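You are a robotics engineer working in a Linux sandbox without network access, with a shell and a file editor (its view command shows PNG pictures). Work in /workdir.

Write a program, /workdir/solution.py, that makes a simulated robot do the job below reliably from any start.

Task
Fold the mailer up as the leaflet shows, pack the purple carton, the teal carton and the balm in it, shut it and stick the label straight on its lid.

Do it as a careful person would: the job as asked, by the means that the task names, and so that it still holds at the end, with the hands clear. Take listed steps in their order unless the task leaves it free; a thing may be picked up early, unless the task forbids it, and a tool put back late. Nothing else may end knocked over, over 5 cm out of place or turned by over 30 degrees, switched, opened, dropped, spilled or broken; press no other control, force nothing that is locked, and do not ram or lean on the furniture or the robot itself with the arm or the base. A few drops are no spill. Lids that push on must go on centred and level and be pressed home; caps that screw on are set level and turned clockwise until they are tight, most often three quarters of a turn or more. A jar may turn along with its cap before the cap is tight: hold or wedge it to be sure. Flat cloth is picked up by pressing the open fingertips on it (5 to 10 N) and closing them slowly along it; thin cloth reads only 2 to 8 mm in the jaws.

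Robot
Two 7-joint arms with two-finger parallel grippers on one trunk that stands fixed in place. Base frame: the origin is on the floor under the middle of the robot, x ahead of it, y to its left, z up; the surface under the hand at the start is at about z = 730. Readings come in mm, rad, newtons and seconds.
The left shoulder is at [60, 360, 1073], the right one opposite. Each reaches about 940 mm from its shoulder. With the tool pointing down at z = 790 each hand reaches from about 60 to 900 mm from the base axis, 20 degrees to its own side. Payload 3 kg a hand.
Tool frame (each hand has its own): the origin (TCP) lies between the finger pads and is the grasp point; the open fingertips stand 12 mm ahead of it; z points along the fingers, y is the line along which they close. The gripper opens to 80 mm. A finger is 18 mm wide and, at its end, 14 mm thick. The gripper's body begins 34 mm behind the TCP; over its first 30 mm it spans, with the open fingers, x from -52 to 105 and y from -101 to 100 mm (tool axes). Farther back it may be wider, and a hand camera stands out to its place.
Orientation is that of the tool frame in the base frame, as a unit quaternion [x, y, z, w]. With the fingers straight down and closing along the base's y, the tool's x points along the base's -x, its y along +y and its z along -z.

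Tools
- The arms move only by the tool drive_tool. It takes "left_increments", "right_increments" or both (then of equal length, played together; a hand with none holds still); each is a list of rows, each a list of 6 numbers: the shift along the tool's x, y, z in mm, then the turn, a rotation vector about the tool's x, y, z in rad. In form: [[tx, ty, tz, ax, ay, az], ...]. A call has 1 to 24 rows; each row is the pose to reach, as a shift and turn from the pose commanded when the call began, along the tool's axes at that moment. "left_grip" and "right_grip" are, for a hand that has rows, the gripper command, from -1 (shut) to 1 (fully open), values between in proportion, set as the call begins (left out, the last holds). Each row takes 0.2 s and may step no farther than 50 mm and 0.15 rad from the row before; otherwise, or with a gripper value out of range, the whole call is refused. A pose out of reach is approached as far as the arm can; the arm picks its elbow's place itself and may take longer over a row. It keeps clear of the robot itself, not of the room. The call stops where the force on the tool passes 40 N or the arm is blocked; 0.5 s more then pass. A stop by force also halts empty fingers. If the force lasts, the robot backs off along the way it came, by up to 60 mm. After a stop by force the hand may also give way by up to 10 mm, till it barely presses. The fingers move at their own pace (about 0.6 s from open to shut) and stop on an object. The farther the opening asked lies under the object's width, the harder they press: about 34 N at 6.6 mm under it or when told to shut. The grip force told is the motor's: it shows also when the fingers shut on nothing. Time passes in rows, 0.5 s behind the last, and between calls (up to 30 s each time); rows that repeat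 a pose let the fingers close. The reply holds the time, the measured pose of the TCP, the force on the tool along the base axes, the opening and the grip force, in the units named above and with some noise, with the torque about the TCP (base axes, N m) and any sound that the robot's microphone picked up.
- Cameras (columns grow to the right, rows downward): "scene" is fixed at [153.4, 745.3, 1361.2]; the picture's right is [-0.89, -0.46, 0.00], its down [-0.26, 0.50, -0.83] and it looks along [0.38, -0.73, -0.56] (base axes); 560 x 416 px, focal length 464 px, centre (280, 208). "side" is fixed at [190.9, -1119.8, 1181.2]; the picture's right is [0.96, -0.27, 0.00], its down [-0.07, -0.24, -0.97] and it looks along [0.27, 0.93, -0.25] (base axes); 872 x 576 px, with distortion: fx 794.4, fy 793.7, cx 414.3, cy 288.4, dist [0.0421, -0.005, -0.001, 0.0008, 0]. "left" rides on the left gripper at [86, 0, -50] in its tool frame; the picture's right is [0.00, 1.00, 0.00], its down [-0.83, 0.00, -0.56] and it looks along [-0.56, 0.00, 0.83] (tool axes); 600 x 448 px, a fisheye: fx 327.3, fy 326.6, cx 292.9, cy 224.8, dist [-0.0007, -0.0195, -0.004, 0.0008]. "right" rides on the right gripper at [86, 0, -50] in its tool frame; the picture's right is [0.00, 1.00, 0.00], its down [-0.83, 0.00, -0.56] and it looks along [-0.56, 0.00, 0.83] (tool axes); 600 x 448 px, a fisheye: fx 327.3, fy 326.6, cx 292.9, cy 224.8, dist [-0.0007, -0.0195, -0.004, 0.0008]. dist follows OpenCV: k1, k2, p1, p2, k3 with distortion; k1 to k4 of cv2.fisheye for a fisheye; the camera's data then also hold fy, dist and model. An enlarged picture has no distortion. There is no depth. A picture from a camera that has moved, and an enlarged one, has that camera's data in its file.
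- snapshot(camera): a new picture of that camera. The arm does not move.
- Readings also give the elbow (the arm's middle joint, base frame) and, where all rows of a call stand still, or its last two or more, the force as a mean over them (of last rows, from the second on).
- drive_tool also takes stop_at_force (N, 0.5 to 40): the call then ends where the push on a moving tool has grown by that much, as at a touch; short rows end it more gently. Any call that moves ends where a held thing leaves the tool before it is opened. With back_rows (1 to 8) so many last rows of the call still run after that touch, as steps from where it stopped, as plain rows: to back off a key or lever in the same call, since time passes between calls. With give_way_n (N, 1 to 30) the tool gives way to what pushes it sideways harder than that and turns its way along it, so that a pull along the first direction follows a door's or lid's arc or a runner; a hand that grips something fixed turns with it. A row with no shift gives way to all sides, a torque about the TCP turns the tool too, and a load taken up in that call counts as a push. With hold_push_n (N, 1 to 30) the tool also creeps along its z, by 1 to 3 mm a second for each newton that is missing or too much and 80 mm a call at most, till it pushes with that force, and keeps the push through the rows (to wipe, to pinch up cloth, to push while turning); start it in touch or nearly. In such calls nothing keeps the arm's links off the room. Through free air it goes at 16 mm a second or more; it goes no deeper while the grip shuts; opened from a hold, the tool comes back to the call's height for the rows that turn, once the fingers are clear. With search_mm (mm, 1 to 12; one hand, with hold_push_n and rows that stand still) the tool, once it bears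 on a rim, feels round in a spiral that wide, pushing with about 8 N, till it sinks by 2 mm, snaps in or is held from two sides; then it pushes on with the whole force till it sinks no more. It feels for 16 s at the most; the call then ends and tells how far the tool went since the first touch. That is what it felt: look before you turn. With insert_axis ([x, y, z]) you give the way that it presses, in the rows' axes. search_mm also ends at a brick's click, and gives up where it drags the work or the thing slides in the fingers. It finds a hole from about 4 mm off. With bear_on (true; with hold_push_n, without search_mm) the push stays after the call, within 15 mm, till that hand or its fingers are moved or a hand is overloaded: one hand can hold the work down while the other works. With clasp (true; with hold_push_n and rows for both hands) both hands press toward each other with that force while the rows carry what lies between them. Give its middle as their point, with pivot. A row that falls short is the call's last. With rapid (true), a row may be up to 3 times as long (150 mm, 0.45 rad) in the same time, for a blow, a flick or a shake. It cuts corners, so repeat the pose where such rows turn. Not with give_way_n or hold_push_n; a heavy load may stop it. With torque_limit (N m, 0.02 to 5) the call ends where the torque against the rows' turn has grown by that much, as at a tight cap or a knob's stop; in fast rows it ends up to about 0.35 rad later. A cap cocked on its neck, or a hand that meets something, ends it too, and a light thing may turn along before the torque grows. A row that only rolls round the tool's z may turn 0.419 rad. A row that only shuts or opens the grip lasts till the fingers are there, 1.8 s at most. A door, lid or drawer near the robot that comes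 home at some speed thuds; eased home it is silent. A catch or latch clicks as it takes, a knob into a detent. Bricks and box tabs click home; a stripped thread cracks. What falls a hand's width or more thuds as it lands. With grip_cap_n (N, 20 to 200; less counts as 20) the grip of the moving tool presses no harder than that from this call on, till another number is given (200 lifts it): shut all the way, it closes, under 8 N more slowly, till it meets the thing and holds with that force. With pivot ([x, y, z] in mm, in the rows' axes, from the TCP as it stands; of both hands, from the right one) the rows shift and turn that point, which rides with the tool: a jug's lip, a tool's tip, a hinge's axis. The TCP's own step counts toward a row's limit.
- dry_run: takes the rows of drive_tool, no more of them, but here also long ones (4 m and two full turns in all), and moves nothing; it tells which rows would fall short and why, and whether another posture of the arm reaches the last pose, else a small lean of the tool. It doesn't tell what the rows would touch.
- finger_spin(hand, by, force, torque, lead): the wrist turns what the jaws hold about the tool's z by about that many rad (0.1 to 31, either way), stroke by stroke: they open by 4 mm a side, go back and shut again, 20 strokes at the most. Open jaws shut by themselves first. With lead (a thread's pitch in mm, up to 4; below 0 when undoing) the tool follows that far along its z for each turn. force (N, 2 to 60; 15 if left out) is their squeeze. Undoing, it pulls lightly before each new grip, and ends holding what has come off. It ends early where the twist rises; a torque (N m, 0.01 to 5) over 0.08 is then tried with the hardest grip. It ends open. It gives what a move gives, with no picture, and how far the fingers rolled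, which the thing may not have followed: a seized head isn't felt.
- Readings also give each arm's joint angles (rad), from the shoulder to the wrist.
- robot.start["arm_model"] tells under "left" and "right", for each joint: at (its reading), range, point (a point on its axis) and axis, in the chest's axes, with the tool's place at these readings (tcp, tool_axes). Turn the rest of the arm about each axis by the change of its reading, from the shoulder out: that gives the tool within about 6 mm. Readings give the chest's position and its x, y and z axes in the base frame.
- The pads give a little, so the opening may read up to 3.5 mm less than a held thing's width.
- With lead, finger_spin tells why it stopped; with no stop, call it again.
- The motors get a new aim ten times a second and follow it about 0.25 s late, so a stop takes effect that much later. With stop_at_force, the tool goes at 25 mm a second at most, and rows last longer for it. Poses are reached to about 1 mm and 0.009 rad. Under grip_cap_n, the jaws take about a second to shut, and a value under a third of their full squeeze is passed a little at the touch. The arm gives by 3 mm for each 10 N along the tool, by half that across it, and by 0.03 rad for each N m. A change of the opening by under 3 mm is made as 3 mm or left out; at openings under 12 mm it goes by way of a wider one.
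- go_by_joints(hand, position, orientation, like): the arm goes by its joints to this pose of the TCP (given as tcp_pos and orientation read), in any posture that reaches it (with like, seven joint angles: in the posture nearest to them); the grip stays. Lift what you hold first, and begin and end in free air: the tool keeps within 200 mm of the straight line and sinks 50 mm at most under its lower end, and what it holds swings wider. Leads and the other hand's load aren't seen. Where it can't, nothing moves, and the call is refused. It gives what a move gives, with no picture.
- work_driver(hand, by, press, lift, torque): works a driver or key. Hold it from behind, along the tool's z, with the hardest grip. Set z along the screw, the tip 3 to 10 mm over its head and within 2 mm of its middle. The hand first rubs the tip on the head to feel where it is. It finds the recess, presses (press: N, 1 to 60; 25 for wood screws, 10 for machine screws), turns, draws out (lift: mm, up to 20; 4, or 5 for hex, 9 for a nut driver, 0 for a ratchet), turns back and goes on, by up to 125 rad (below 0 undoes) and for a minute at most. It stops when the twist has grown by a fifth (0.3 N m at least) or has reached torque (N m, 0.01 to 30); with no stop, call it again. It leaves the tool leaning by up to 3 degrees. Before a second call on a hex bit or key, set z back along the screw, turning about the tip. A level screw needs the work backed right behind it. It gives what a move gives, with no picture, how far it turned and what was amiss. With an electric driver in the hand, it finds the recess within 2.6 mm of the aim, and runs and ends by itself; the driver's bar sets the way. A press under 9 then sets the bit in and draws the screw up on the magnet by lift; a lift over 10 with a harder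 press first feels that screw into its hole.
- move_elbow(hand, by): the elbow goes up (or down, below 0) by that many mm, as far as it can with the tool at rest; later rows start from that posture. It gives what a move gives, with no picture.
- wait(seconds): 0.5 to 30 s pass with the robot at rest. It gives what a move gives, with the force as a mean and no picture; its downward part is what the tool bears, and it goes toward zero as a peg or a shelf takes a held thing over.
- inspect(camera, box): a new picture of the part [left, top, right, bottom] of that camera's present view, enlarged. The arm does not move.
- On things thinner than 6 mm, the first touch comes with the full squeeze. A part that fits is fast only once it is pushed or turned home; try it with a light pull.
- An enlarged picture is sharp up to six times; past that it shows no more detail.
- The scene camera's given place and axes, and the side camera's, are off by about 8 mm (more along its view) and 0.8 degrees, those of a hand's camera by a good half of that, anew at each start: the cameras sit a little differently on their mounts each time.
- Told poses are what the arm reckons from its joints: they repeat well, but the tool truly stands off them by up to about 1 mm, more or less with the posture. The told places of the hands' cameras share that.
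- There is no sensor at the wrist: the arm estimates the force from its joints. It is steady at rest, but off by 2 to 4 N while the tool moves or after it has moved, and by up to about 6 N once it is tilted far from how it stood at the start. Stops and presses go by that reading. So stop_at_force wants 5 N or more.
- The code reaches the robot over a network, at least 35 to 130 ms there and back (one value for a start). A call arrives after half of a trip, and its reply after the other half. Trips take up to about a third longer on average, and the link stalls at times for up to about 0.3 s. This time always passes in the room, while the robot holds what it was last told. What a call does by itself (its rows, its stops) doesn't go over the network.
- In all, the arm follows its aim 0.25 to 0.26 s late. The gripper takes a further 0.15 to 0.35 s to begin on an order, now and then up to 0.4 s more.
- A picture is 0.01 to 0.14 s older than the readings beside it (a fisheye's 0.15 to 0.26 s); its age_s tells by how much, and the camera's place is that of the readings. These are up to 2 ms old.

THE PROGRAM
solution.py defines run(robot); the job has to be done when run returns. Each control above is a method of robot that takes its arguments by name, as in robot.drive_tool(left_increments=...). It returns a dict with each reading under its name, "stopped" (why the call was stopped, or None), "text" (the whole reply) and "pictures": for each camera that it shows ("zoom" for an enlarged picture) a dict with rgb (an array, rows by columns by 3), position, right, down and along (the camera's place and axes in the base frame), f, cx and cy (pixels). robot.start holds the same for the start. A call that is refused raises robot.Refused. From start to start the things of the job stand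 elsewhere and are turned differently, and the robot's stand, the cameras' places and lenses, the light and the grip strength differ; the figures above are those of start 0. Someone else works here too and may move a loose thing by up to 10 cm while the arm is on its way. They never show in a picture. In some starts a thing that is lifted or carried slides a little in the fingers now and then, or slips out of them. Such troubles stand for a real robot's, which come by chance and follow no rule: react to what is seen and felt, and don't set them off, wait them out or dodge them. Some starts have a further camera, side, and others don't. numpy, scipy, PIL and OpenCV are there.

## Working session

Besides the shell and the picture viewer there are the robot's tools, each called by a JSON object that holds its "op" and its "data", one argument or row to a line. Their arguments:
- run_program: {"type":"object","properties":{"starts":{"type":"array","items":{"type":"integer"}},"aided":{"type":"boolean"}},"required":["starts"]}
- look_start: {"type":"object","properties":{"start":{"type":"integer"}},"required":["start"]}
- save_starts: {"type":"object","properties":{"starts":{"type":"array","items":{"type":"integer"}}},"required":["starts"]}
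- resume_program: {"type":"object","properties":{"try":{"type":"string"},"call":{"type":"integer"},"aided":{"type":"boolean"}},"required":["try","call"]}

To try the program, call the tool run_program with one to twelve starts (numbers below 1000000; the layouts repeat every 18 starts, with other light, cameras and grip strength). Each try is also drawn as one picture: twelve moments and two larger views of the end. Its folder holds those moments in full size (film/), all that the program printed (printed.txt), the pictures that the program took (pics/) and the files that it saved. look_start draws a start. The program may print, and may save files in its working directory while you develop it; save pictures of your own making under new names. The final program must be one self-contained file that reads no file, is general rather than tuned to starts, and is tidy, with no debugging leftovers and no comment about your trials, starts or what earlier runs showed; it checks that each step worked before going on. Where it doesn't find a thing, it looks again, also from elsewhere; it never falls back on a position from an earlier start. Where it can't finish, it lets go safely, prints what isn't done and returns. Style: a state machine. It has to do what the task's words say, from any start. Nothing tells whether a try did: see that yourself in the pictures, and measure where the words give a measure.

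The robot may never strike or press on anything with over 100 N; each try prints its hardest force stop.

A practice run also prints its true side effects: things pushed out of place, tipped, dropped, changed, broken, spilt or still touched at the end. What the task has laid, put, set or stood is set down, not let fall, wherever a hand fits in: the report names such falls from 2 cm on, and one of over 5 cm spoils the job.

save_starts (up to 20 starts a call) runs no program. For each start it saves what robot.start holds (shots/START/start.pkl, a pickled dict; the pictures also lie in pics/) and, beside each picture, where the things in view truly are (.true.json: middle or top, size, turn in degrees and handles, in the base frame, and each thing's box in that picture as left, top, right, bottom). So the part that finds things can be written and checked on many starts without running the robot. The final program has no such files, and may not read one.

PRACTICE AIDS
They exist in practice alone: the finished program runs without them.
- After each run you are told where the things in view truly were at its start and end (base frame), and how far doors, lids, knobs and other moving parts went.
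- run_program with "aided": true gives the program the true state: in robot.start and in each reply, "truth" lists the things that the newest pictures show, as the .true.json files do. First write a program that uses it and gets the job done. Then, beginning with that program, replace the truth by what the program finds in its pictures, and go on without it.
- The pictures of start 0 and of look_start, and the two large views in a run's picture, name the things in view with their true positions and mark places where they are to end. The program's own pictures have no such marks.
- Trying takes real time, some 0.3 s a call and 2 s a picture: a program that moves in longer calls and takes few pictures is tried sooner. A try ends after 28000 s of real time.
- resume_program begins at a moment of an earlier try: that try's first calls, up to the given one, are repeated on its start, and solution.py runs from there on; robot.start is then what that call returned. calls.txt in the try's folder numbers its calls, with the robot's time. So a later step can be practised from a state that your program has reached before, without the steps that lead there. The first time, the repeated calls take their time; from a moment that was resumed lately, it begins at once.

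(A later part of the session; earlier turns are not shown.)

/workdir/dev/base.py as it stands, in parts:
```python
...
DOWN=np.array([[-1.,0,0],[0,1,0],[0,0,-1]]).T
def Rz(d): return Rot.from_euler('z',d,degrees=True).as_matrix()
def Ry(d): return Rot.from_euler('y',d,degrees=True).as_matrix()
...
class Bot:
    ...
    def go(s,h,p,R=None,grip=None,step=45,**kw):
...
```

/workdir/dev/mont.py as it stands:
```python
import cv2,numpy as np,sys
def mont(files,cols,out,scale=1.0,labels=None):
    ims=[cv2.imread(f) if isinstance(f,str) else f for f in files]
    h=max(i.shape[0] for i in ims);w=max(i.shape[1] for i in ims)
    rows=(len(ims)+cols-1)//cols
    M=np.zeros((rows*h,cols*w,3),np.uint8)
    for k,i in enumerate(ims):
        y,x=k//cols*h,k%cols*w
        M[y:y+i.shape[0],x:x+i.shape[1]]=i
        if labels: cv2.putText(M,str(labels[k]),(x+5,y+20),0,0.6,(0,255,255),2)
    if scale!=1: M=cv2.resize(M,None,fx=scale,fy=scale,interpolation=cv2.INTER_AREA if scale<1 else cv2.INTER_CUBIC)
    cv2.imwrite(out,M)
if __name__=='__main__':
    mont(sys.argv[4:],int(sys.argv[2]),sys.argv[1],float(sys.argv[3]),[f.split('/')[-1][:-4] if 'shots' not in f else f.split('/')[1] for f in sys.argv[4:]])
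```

{"op": "run_program", "data": {
  "starts": [0],
  "aided": true
}}

```text
start 0: the program ran to its end; ended at 19 s after 30 calls; force stops 0; side effects: none; picture: runs/003_start0/film.png
truly, at the start (base frame, mm): mailer middle [529.0, 147.0, 731.0], turned -106.0 degrees; purple carton middle [774.0, -134.0, 749.0], turned -12.0 degrees; mailer inside top [533.0, 146.0, 733.0], turned -106.0 degrees; teal carton middle [760.0, -189.0, 749.0], turned -15.0 degrees; balm middle [746.0, -244.0, 747.0], turned -18.0 degrees; label middle [410.0, -187.0, 805.0], turned -76.0 degrees; label feeder middle [447.0, -178.0, 767.0], turned -76.0 degrees; swatch stick middle [624.0, -368.0, 748.0], turned 89.0 degrees; swatch stick middle [658.0, -368.0, 748.0], turned 90.0 degrees; mailer front wall middle [440.0, 173.0, 731.0], turned to 0.0 degrees (shut 90.0, open 0.0); swatch stick middle [691.0, -368.0, 748.0], turned 91.0 degrees; mailer back wall middle [618.0, 121.0, 731.0], turned to -0.0 degrees (shut 90.0, open 0.0); mailer left outer wall middle [565.0, 272.0, 731.0], turned to 0.0 degrees (shut 90.0, open 0.0); mailer right outer wall middle [492.0, 23.0, 731.0], turned to 0.0 degrees (shut 90.0, open 0.0); mailer left front ear middle [475.0, 291.0, 731.0], turned to -0.0 degrees (shut 90.0, open 0.0); mailer right front ear middle [406.0, 56.0, 731.0], turned to -0.0 degrees (shut 90.0, open 0.0)
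truly, at the end (base frame, mm): mailer middle [529.0, 147.0, 731.0], turned -106.0 degrees; purple carton middle [774.0, -134.0, 749.0], turned -12.0 degrees; mailer inside top [533.0, 146.0, 733.0], turned -106.0 degrees; teal carton middle [760.0, -189.0, 749.0], turned -15.0 degrees; balm middle [746.0, -244.0, 747.0], turned -18.0 degrees; label middle [410.0, -187.0, 805.0], turned -76.0 degrees; mailer lid middle [706.0, 96.0, 731.0], turned to -0.0 degrees (shut 90.0, open 0.0); mailer tuck flap middle [790.0, 71.0, 731.0], turned to -0.0 degrees (shut 90.0, open 0.0); mailer left lid wing middle [738.0, 201.0, 731.0], turned to 0.0 degrees (shut 90.0, open 0.0); leaflet middle [927.0, 187.0, 863.0], turned -83.0 degrees; mailer back wall middle [618.0, 121.0, 731.0], turned to -0.0 degrees (shut 90.0, open 0.0); mailer left back ear middle [651.0, 239.0, 731.0], turned to 0.0 degrees (shut 90.0, open 0.0); mailer right lid wing middle [676.0, -11.0, 731.0], turned to 0.0 degrees (shut 90.0, open 0.0); mailer right back ear middle [583.0, 4.0, 731.0], turned to 0.0 degrees (shut 90.0, open 0.0); mailer left outer wall middle [565.0, 272.0, 731.0], turned to 0.0 degrees (shut 90.0, open 0.0); mailer left wall top middle [575.0, 306.0, 731.0], turned to 0.0 degrees (shut 90.0, open 0.0)
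truly, parts that move: mailer front wall turns from 90 (shut) to 0 (open) degrees: 0 at the start, 0 to 0 on the way, 0 at the end; mailer back wall turns from 90 (shut) to 0 (open) degrees: -0 at the start, -0 to -0 on the way, -0 at the end; mailer left outer wall turns from 90 (shut) to 0 (open) degrees: 0 at the start, 0 to 0 on the way, 0 at the end; mailer right outer wall turns from 90 (shut) to 0 (open) degrees: 0 at the start, 0 to 0 on the way, 0 at the end; mailer left front ear turns from 90 (shut) to 0 (open) degrees: -0 at the start, -0 to -0 on the way, -0 at the end; mailer right front ear turns from 90 (shut) to 0 (open) degrees: -0 at the start, -0 to -0 on the way, -0 at the end; mailer left back ear turns from 90 (shut) to 0 (open) degrees: 0 at the start, 0 to 0 on the way, 0 at the end; mailer right back ear turns from 90 (shut) to 0 (open) degrees: 0 at the start, 0 to 0 on the way, 0 at the end
: [[485.0, 311.0, 731.0]], 'moves': 'turns', 'axis': [0.96, -0.28, 0.0], 'pivot': [465.0, 265.0, 731.0], 'now': -0.0, 'shut_open': [90.0, 0.0]}
{'name': 'mailer right wall top', 'centre': [483.0, -11.0, 731.0], 'moves': 'turns', 'axis': [-0.96, 0.28, 0.0], 'pivot': [484.0, -7.0, 731.0], 'now': 0.0, 'shut_open': [90.0, 0.0]}
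{'name': 'mailer left wall top', 'centre': [575.0, 306.0, 731.0], 'moves': 'turns', 'axis': [0.96, -0.28, 0.0], 'pivot': [574.0, 302.0, 731.0], 'now': 0.0, 'shut_open': [90.0, 0.0]}
{'name': 'mailer right inner wall', 'centre': [473.0, -44.0, 731.0], 'handles': [[466.0, -66.0, 731.0]], 'moves': 'turns', 'axis': [-0.96, 0.28, 0.0], 'pivot': [482.0, -14.0, 731.0], 'now': 0.0, 'shut_open': [90.0, 0.0]}
{'name': 'label feeder', 'centre': [447.0, -178.0, 767.0], 'size': [120.0, 118.0, 75.0], 'yaw': -76.0, 'tilt': 0, 'foot_top_z': [730.0, 805.0]}
{'name': 'mailer right lid wing', 'centre': [676.0, -11.0, 731.0], 'handles': [[682.0, -36.0, 731.0]], 'moves': 'turns', 'axis': [-0.96, 0.28, 0.0], 'pivot': [680.0, 13.0, 731.0], 'now': 0.0, 'shut_open': [90.0, 0.0]}
{'name': 'mailer left inner wall', 'centre': [585.0, 339.0, 731.0], 'handles': [[591.0, 361.0, 731.0]], 'moves': 'turns', 'axis': [0.96, -0.28, 0.0], 'pivot': [576.0, 309.0, 731.0], 'now': 0.0, 'shut_open': [90.0, 0.0]}
{'name': 'pink towel', 'centre': [608.0, 485.0, 753.0], 'corners': [[488.0, 432.0, 745.0], [700.0, 407.0, 751.0], [775.0, 494.0, 733.0], [573.0, 568.0, 734.0]], 'top_z': 803.0, 'own_corners': [[664.0, 573.0, 733.0], [552.0, 499.0, 732.0], [489.0, 439.0, 733.0], [775.0, 494.0, 733.0]], 'lies_open': 0.3}
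{'name': 'mailer left lid wing', 'centre': [738.0, 201.0, 731.0], 'handles': [[756.0, 219.0, 731.0]], 'moves': 'turns', 'axis': [0.96, -0.28, 0.0], 'pivot': [729.0, 180.0, 731.0], 'now': 0.0, 'shut_open': [90.0, 0.0]}
{'name': 'mailer lid', 'centre': [706.0, 96.0, 731.0], 'moves': 'turns', 'axis': [-0.28, -0.96, 0.0], 'pivot': [648.0, 112.0, 731.0], 'now': -0.0, 'shut_open': [90.0, 0.0]}
{'name': 'mailer tuck flap', 'centre': [790.0, 71.0, 731.0], 'handles': [[809.0, 65.0, 731.0]], 'moves': 'turns', 'axis': [-0.28, -0.96, 0.0], 'pivot': [763.0, 79.0, 731.0], 'now': -0.0, 'shut_open': [90.0, 0.0]}
{'name': 'goods board', 'centre': [760.0, -189.0, 733.0], 'size': [110.0, 165.0, 6.0], 'yaw': -15.0, 'tilt': 0, 'foot_top_z': [730.0, 736.0]}
{'name': 'leaflet', 'centre': [927.0, 187.0, 863.0], 'size': [420.0, 193.0, 265.0], 'yaw': -83.0, 'tilt': 0, 'foot_top_z': [730.0, 995.0]}
```

```bash
cd /workdir; ls runs; cat runs/003*/printed.txt
```

```text
002_start0
003_start0
<class 'list'> [{'name': 'mailer', 'centre': [529.0, 147.0, 731.0], 'size': [196.0, 123.0, 3.0], 'yaw': -106.0, 'tilt': 0, 'foot_top_z': [730.0, 733.0]}, {'name': 'purple carton', 'centre': [774.0, -134.0, 749.0], 'size': [74.0, 27.0, 27.0], 'yaw': -12.0, 'tilt': 0, 'foot_top_z': [736.0, 763.0]}, {'name': 'mailer 
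{'name': 'mailer', 'centre': [529.0, 147.0, 731.0], 'size': [196.0, 123.0, 3.0], 'yaw': -106.0, 'tilt': 0, 'foot_top_z': [730.0, 733.0]}
{'name': 'purple carton', 'centre': [774.0, -134.0, 749.0], 'size': [74.0, 27.0, 27.0], 'yaw': -12.0, 'tilt': 0, 'foot_top_z': [736.0, 763.0]}
{'name': 'mailer inside', 'top': [533.0, 146.0, 733.0], 'size': [152.0, 96.0], 'yaw': -106.0}
{'name': 'teal carton', 'centre': [760.0, -189.0, 749.0], 'size': [74.0, 27.0, 27.0], 'yaw': -15.0, 'tilt': 0, 'foot_top_z': [736.0, 763.0]}
{'name': 'balm', 'centre': [746.0, -244.0, 747.0], 'size': [70.0, 26.0, 22.0], 'yaw': -18.0, 'tilt': 0, 'foot_top_z': [736.0, 758.0]}
{'name': 'label', 'centre': [410.0, -187.0, 805.0], 'size': [60.0, 90.0, 0.0], 'yaw': -76.0, 'tilt': 0, 'foot_top_z': [804.0, 806.0]}
{'name': 'mailer back wall', 'centre': [618.0, 121.0, 731.0], 'moves': 'turns', 'axis': [-0.28, -0.96, 0.0], 'pivot': [588.0, 130.0, 731.0], 'now': -0.0, 'shut_open': [90.0, 0.0]}
{'name': 'mailer front wall', 'centre': [440.0, 173.0, 731.0], 'moves': 'turns', 'axis': [0.28, 0.96, 0.0], 'pivot': [470.0, 165.0, 731.0], 'now': 0.0, 'shut_open': [90.0, 0.0]}
{'name': 'mailer right outer wall', 'centre': [492.0, 23.0, 731.0], 'moves': 'turns', 'axis': [-0.96, 0.28, 0.0], 'pivot': [501.0, 53.0, 731.0], 'now': 0.0, 'shut_open': [90.0, 0.0]}
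{'name': 'mailer left outer wall', 'centre': [565.0, 272.0, 731.0], 'moves': 'turns', 'axis': [0.96, -0.28, 0.0], 'pivot': [556.0, 242.0, 731.0], 'now': 0.0, 'shut_open': [90.0, 0.0]}
{'name': 'mailer right back ear', 'centre': [583.0, 4.0, 731.0], 'handles': [[573.0, -16.0, 731.0]], 'moves': 'turns', 'axis': [-0.96, 0.28, 0.0], 'pivot': [592.0, 30.0, 731.0], 'now': 0.0, 'shut_open': [90.0, 0.0]}
{'name': 'mailer left back ear', 'centre': [651.0, 239.0, 731.0], 'handles': [[654.0, 261.0, 731.0]], 'moves': 'turns', 'axis': [0.96, -0.28, 0.0], 'pivot': [645.0, 212.0, 731.0], 'now': 0.0, 'shut_open': [90.0, 0.0]}
{'name': 'mailer right front ear', 'centre': [406.0, 56.0, 731.0], 'handles': [[404.0, 33.0, 731.0]], 'moves': 'turns', 'axis': [-0.96, 0.28, 0.0], 'pivot': [412.0, 83.0, 731.0], 'now': -0.0, 'shut_open': [90.0, 0.0]}
{'name': 'mailer left front ear', 'centre': [475.0, 291.0, 731.0], 'handles': [[485.0, 311.0, 731.0]], 'moves': 'turns', 'axis': [0.96, -0.28, 0.0], 'pivot': [465.0, 265.0, 731.0], 'now': -0.0, 'shut_open': [90.0, 0.0]}
{'name': 'mailer right wall top', 'centre': [483.0, -11.0, 731.0], 'moves': 'turns', 'axis': [-0.96, 0.28, 0.0], 'pivot': [484.0, -7.0, 731.0], 'now': 0.0, 'shut_open': [90.0, 0.0]}
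{'name': 'mailer left wall top', 'centre': [575.0, 306.0, 731.0], 'moves': 'turns', 'axis': [0.96, -0.28, 0.0], 'pivot': [574.0, 302.0, 731.0], 'now': 0.0, 'shut_open': [90.0, 0.0]}
{'name': 'mailer right inner wall', 'centre': [473.0, -44.0, 731.0], 'handles': [[466.0, -66.0, 731.0]], 'moves': 'turns', 'axis': [-0.96, 0.28, 0.0], 'pivot': [482.0, -14.0, 731.0], 'now': 0.0, 'shut_open': [90.0, 0.0]}
{'name': 'label feeder', 'centre': [447.0, -178.0, 767.0], 'size': [120.0, 118.0, 75.0], 'yaw': -76.0, 'tilt': 0, 'foot_top_z': [730.0, 805.0]}
{'name': 'mailer right lid wing', 'centre': [676.0, -11.0, 731.0], 'handles': [[682.0, -36.0, 731.0]], 'moves': 'turns', 'axis': [-0.96, 0.28, 0.0], 'pivot': [680.0, 13.0, 731.0], 'now': 0.0, 'shut_open': [90.0, 0.0]}
{'name': 'mailer left inner wall', 'centre': [585.0, 339.0, 731.0], 'handles': [[591.0, 361.0, 731.0]], 'moves': 'turns', 'axis': [0.96, -0.28, 0.0], 'pivot': [576.0, 309.0, 731.0], 'now': 0.0, 'shut_open': [90.0, 0.0]}
{'name': 'pink towel', 'centre': [608.0, 485.0, 753.0], 'corners': [[488.0, 432.0, 745.0], [700.0, 407.0, 751.0], [775.0, 494.0, 733.0], [573.0, 568.0, 734.0]], 'top_z': 803.0, 'own_corners': [[664.0, 573.0, 733.0], [552.0, 499.0, 732.0], [489.0, 439.0, 733.0], [775.0, 494.0, 733.0]], 'lies_open': 0.3}
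{'name': 'mailer left lid wing', 'centre': [738.0, 201.0, 731.0], 'handles': [[756.0, 219.0, 731.0]], 'moves': 'turns', 'axis': [0.96, -0.28, 0.0], 'pivot': [729.0, 180.0, 731.0], 'now': 0.0, 'shut_open': [90.0, 0.0]}
{'name': 'mailer lid', 'centre': [706.0, 96.0, 731.0], 'moves': 'turns', 'axis': [-0.28, -0.96, 0.0], 'pivot': [648.0, 112.0, 731.0], 'now': -0.0, 'shut_open': [90.0, 0.0]}
{'name': 'mailer tuck flap', 'centre': [790.0, 71.0, 731.0], 'handles': [[809.0, 65.0, 731.0]], 'moves': 'turns', 'axis': [-0.28, -0.96, 0.0], 'pivot': [763.0, 79.0, 731.0], 'now': -0.0, 'shut_open': [90.0, 0.0]}
{'name': 'goods board', 'centre': [760.0, -189.0, 733.0], 'size': [110.0, 165.0, 6.0], 'yaw': -15.0, 'tilt': 0, 'foot_top_z': [730.0, 736.0]}
{'name': 'leaflet', 'centre': [927.0, 187.0, 863.0], 'size': [420.0, 193.0, 265.0], 'yaw': -83.0, 'tilt': 0, 'foot_top_z': [730.0, 995.0]}
```

```bash
cd /workdir; cat > dev/cam.py <<'E'
import numpy as np, cv2, json
def load(path):
    p=json.load(open(path[:-4]+'.json')); p['rgb']=cv2.imread(path)[:,:,::-1].copy(); return p
def project(pic,P):
    P=np.asarray(P,float)-np.asarray(pic['position'])
    x,y,z=P@np.asarray(pic['right']),P@np.asarray(pic['down']),P@np.asarray(pic['along'])
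    f=pic['f'];fy=pic.get('fy',f);m=pic.get('model')
    if m=='fisheye':
        r=np.hypot(x,y)+1e-9; t=np.arctan2(r,z); k=pic['dist']
        td=t*(1+k[0]*t**2+k[1]*t**4+k[2]*t**6+k[3]*t**8)
        td=np.where(t>1.35,9,td)
        a,b=x/r*td,y/r*td
    else:
        z=np.maximum(z,1e-3)
        a,b=x/z,y/z
        if m:
            k1,k2,p1,p2,k3=pic['dist']; r2=a*a+b*b; s=1+k1*r2+k2*r2*r2+k3*r2**3
            a,b=a*s+2*p1*a*b+p2*(r2+2*a*a),b*s+p1*(r2+2*b*b)+2*p2*a*b
    return np.stack([f*a+pic['cx'],fy*b+pic['cy']],-1)
def rect(pic,o,ex,ey,w,h,res):
    j,i=np.meshgrid(np.arange(int(w/res)),np.arange(int(h/res)))
    P=np.asarray(o)+(j*res)[...,None]*np.asarray(ex)+(i*res)[...,None]*np.asarray(ey)
    uv=project(pic,P).astype(np.float32)
    return cv2.remap(pic['rgb'],uv[...,0],uv[...,1],cv2.INTER_CUBIC)
E
python3 - <<'E'
import sys;sys.path.insert(0,'dev')
from cam import *
from base import *
import pickle
T,pics=pickle.load(open('runs/003_start0/geo.pkl','rb'))
c=np.array([529,147.3,733.])
d=np.array(T['mailer tuck flap']['centre'])-T['mailer front wall']['centre']; yaw=np.degrees(np.arctan2(d[1],d[0])); print(yaw)
A=Rz(yaw)
for n,t in T.items():
    if n.startswith('mailer ') and 'pivot' in t:
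        print(n,np.round(A.T@(np.array(t['centre'])-c),1),np.round(A.T@(np.array(t['pivot'])-c),1))
p=load('runs/002_start0/pics/015_zoom.png')
res=0.35
im=rect(p,c+A@[320,240,0],-A[:,1],-A[:,0],480,460,res)[:,:,::-1].copy()
for u in range(-120,321,20):
    y=int((320-u)/res); cv2.line(im,(0,y),(im.shape[1],y),(0,0,0) if u%100 else (255,0,0),1); cv2.putText(im,str(u),(0,y-2),0,0.5,(255,255,0),1)
for v in range(-240,241,20):
    x=int((240-v)/res); cv2.line(im,(x,0),(x,im.shape[0]),(0,0,0) if v%100 else (255,0,0),1); cv2.putText(im,str(v),(x+2,14),0,0.45,(255,255,0),1)
cv2.imwrite('v/a.png',im)
E
python3 dev/mont.py v/b.png 4 0.8 runs/003_start0/pics/*zoom.png
```

```text
-16.24763157278565
mailer back wall [92.8 -0.3 -2. ] [61.5 -0.1 -2. ]
mailer front wall [-92.6  -0.2  -2. ] [-61.6   0.5  -2. ]
mailer right outer wall [  -0.7 -129.7   -2. ] [ -0.5 -98.4  -2. ]
mailer left outer wall [ -0.3 129.8  -2. ] [-0.6 98.5 -2. ]
mailer right back ear [  91.9 -122.5   -2. ] [ 93.3 -95.   -2. ]
mailer left back ear [ 91.5 122.2  -2. ] [93.3 94.6 -2. ]
mailer right front ear [ -92.5 -122.1   -2. ] [-94.3 -94.5  -2. ]
mailer left front ear [-92.  122.9  -2. ] [-94.4  95.1  -2. ]
mailer right wall top [ 1.000e-01 -1.648e+02 -2.000e+00] [  -0.  -160.7   -2. ]
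mailer left wall top [ -0.2 165.2  -2. ] [-1.000e-01  1.611e+02 -2.000e+00]
mailer right inner wall [  -0.2 -199.3   -2. ] [   0. -168.   -2.]
mailer right lid wing [ 185.4 -110.8   -2. ] [182.5 -86.7  -2. ]
mailer left inner wall [ 1.000e-01  1.997e+02 -2.000e+00] [-1.000e-01  1.684e+02 -2.000e+00]
mailer left lid wing [185.6 110.   -2. ] [182.9  87.4  -2. ]
mailer lid [184.3   0.3  -2. ] [124.1  -0.6  -2. ]
mailer tuck flap [ 2.719e+02 -2.000e-01 -2.000e+00] [ 2.438e+02 -1.000e-01 -2.000e+00]
```

View /workdir/v/a.png

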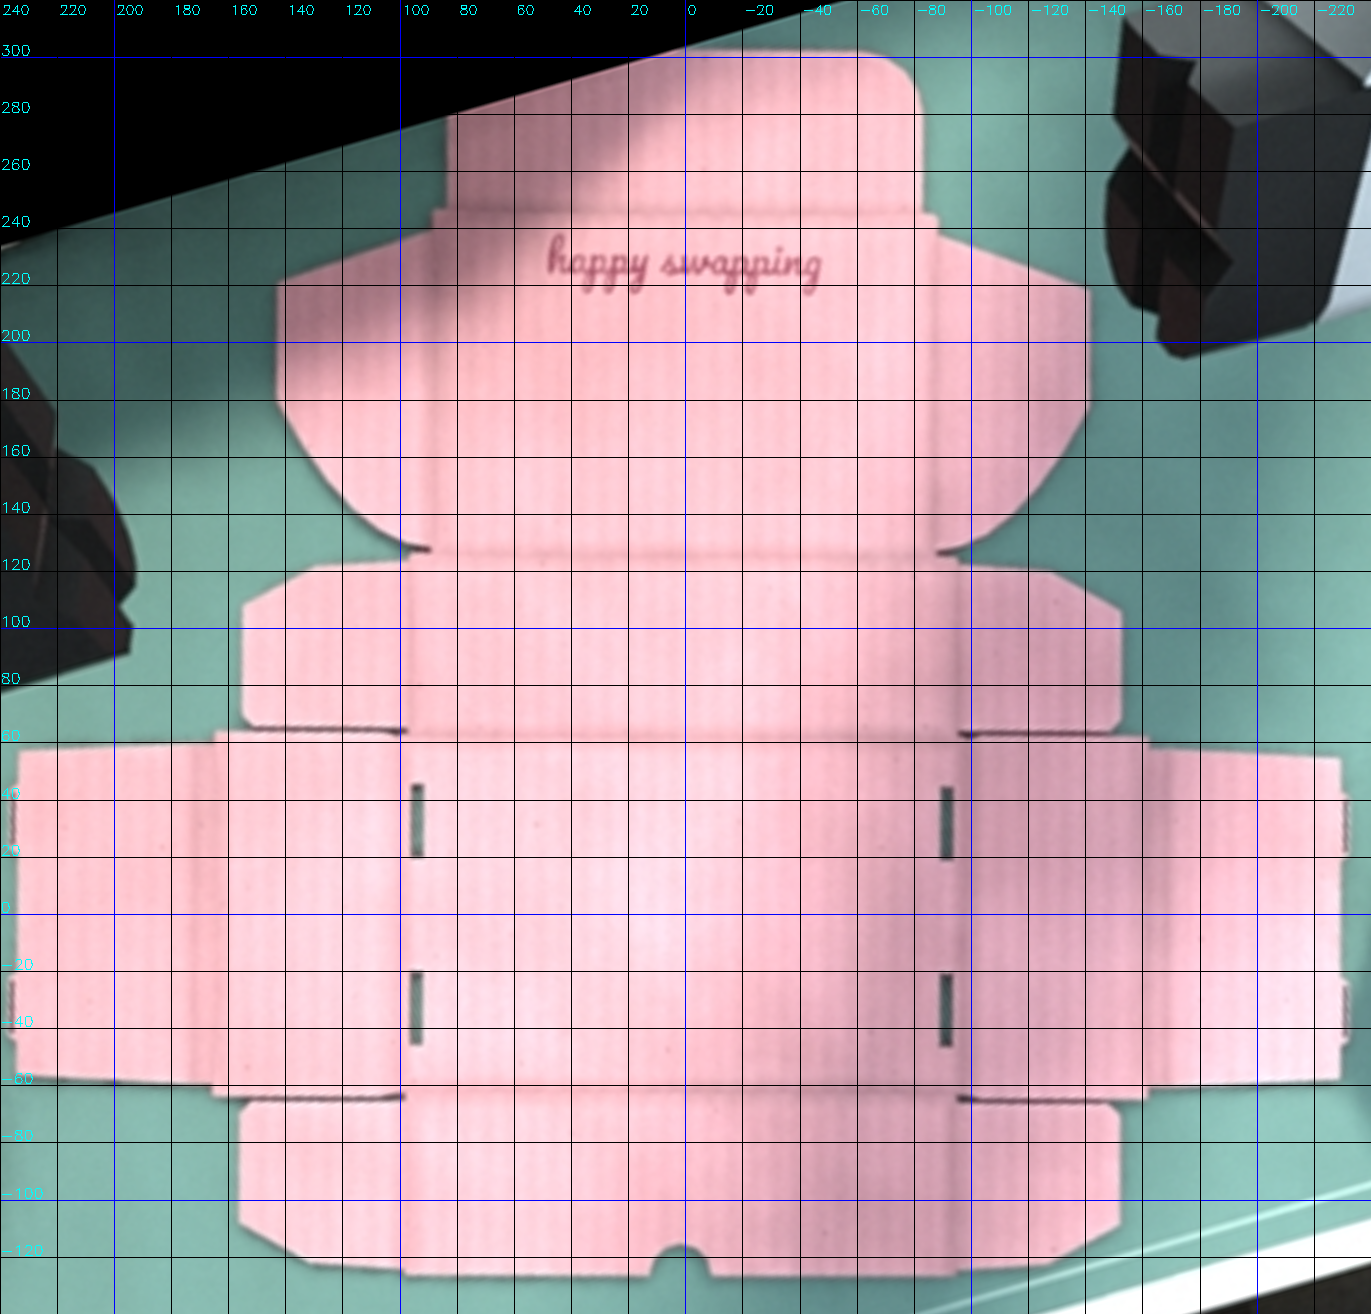

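View /workdir/v/b.png

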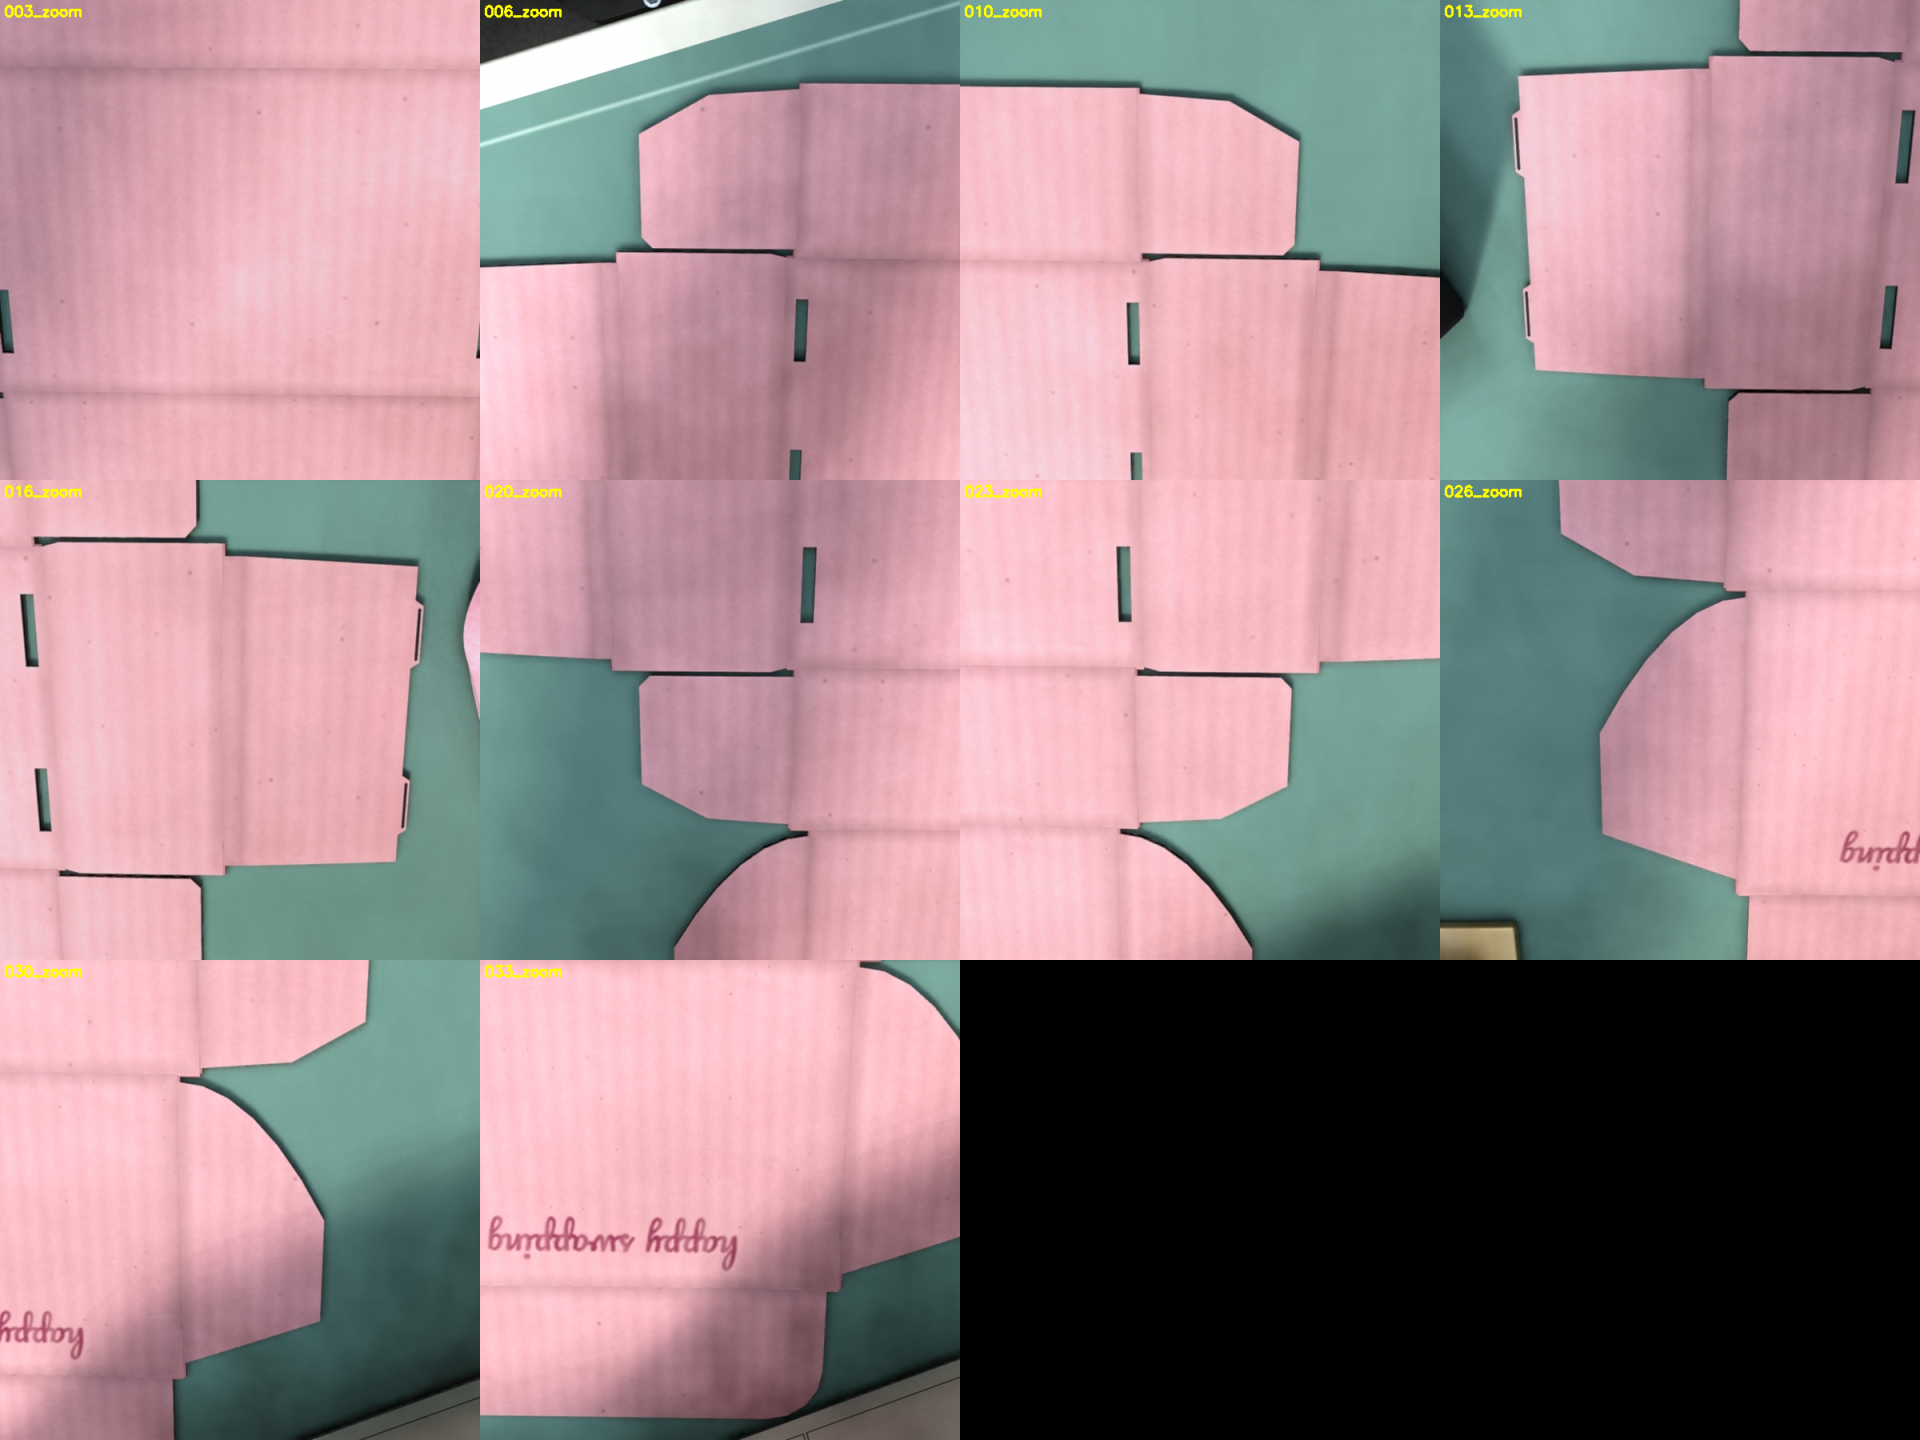

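```bash
cd /workdir; cat dev/base.py > solution.py; cat >> solution.py <<'E'
import pickle
def run(robot):
    b=Bot(robot)
    # right camera looks along +y at the left hand
    b.go('left',[480,200,930],DOWN)
    Rc=Rz(90)@Ry(-56)@DOWN
    b.go('right',np.array([480,-150,950])-Rc@np.array([86,0,-50]),Rc)
    def shots():
        robot.inspect(camera='right',box=[150,75,450,375])
        robot.inspect(camera='right',box=[255,170,335,250])
    shots()
    b.go('left',[480,200,930],Rz(-90)@DOWN)
    shots()
    b.go('left',[480,200,930],Rz(-90)@DOWN,grip=-1)
    robot.wait(seconds=1)
    shots()
    robot.snapshot(camera='left')
    b.go('left',[480,200,930],Ry(-70)@DOWN,grip=1)
    b.go('left',[480,200,950],Rz(-90)@Ry(-85)@DOWN,grip=1)
    shots()
E
```

```text
(no output)
```

{"op": "run_program", "data": {
  "starts": [0]
}}

```text
start 0: the program ran to its end; ended at 18 s after 16 calls; force stops 0; side effects: none; picture: runs/004_start0/film.png
truly, at the start (base frame, mm): mailer middle [529.0, 147.0, 731.0], turned -106.0 degrees; purple carton middle [774.0, -134.0, 749.0], turned -12.0 degrees; mailer inside top [533.0, 146.0, 733.0], turned -106.0 degrees; teal carton middle [760.0, -189.0, 749.0], turned -15.0 degrees; balm middle [746.0, -244.0, 747.0], turned -18.0 degrees; label middle [410.0, -187.0, 805.0], turned -76.0 degrees; label feeder middle [447.0, -178.0, 767.0], turned -76.0 degrees; swatch stick middle [624.0, -368.0, 748.0], turned 89.0 degrees; swatch stick middle [658.0, -368.0, 748.0], turned 90.0 degrees; mailer front wall middle [440.0, 173.0, 731.0], turned to 0.0 degrees (shut 90.0, open 0.0); swatch stick middle [691.0, -368.0, 748.0], turned 91.0 degrees; mailer back wall middle [618.0, 121.0, 731.0], turned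 to -0.0 degrees (shut 90.0, open 0.0); mailer left outer wall middle [565.0, 272.0, 731.0], turned to 0.0 degrees (shut 90.0, open 0.0); mailer right outer wall middle [492.0, 23.0, 731.0], turned to 0.0 degrees (shut 90.0, open 0.0); mailer left front ear middle [475.0, 291.0, 731.0], turned to -0.0 degrees (shut 90.0, open 0.0); mailer right front ear middle [406.0, 56.0, 731.0], turned to -0.0 degrees (shut 90.0, open 0.0)
truly, at the end (base frame, mm): mailer middle [529.0, 147.0, 731.0], turned -106.0 degrees; purple carton middle [774.0, -134.0, 749.0], turned -12.0 degrees; mailer inside top [533.0, 146.0, 733.0], turned -106.0 degrees; teal carton middle [760.0, -189.0, 749.0], turned -15.0 degrees; balm middle [746.0, -244.0, 747.0], turned -18.0 degrees; label middle [410.0, -187.0, 805.0], turned -76.0 degrees; mailer front wall middle [440.0, 173.0, 731.0], turned to 0.0 degrees (shut 90.0, open 0.0); mailer left front ear middle [475.0, 291.0, 731.0], turned to -0.0 degrees (shut 90.0, open 0.0); mailer left outer wall middle [565.0, 272.0, 731.0], turned to 0.0 degrees (shut 90.0, open 0.0); mailer left wall top middle [575.0, 306.0, 731.0], turned to 0.0 degrees (shut 90.0, open 0.0); mailer back wall middle [618.0, 121.0, 731.0], turned to -0.0 degrees (shut 90.0, open 0.0); label feeder middle [447.0, -178.0, 767.0], turned -76.0 degrees; mailer right front ear middle [406.0, 56.0, 731.0], turned to -0.0 degrees (shut 90.0, open 0.0); mailer right inner wall middle [473.0, -44.0, 731.0], turned to 0.0 degrees (shut 90.0, open 0.0); mailer left inner wall middle [585.0, 339.0, 731.0], turned to 0.0 degrees (shut 90.0, open 0.0); mailer left back ear middle [651.0, 239.0, 731.0], turned to 0.0 degrees (shut 90.0, open 0.0)
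truly, parts that move: mailer front wall turns from 90 (shut) to 0 (open) degrees: 0 at the start, 0 to 0 on the way, 0 at the end; mailer back wall turns from 90 (shut) to 0 (open) degrees: -0 at the start, -0 to -0 on the way, -0 at the end; mailer left outer wall turns from 90 (shut) to 0 (open) degrees: 0 at the start, 0 to 0 on the way, 0 at the end; mailer right outer wall turns from 90 (shut) to 0 (open) degrees: 0 at the start, 0 to 0 on the way, 0 at the end; mailer left front ear turns from 90 (shut) to 0 (open) degrees: -0 at the start, -0 to -0 on the way, -0 at the end; mailer right front ear turns from 90 (shut) to 0 (open) degrees: -0 at the start, -0 to -0 on the way, -0 at the end; mailer left wall top turns from 90 (shut) to 0 (open) degrees: 0 at the start, 0 to 0 on the way, 0 at the end; mailer left inner wall turns from 90 (shut) to 0 (open) degrees: 0 at the start, 0 to 0 on the way, 0 at the end
```

```bash
cd /workdir; python3 dev/mont.py v/a.png 3 1 runs/004_start0/pics/*zoom.png runs/004_start0/pics/0[1-9]?_left.png; cat runs/004*/printed.txt
```

```text
(no output)
```

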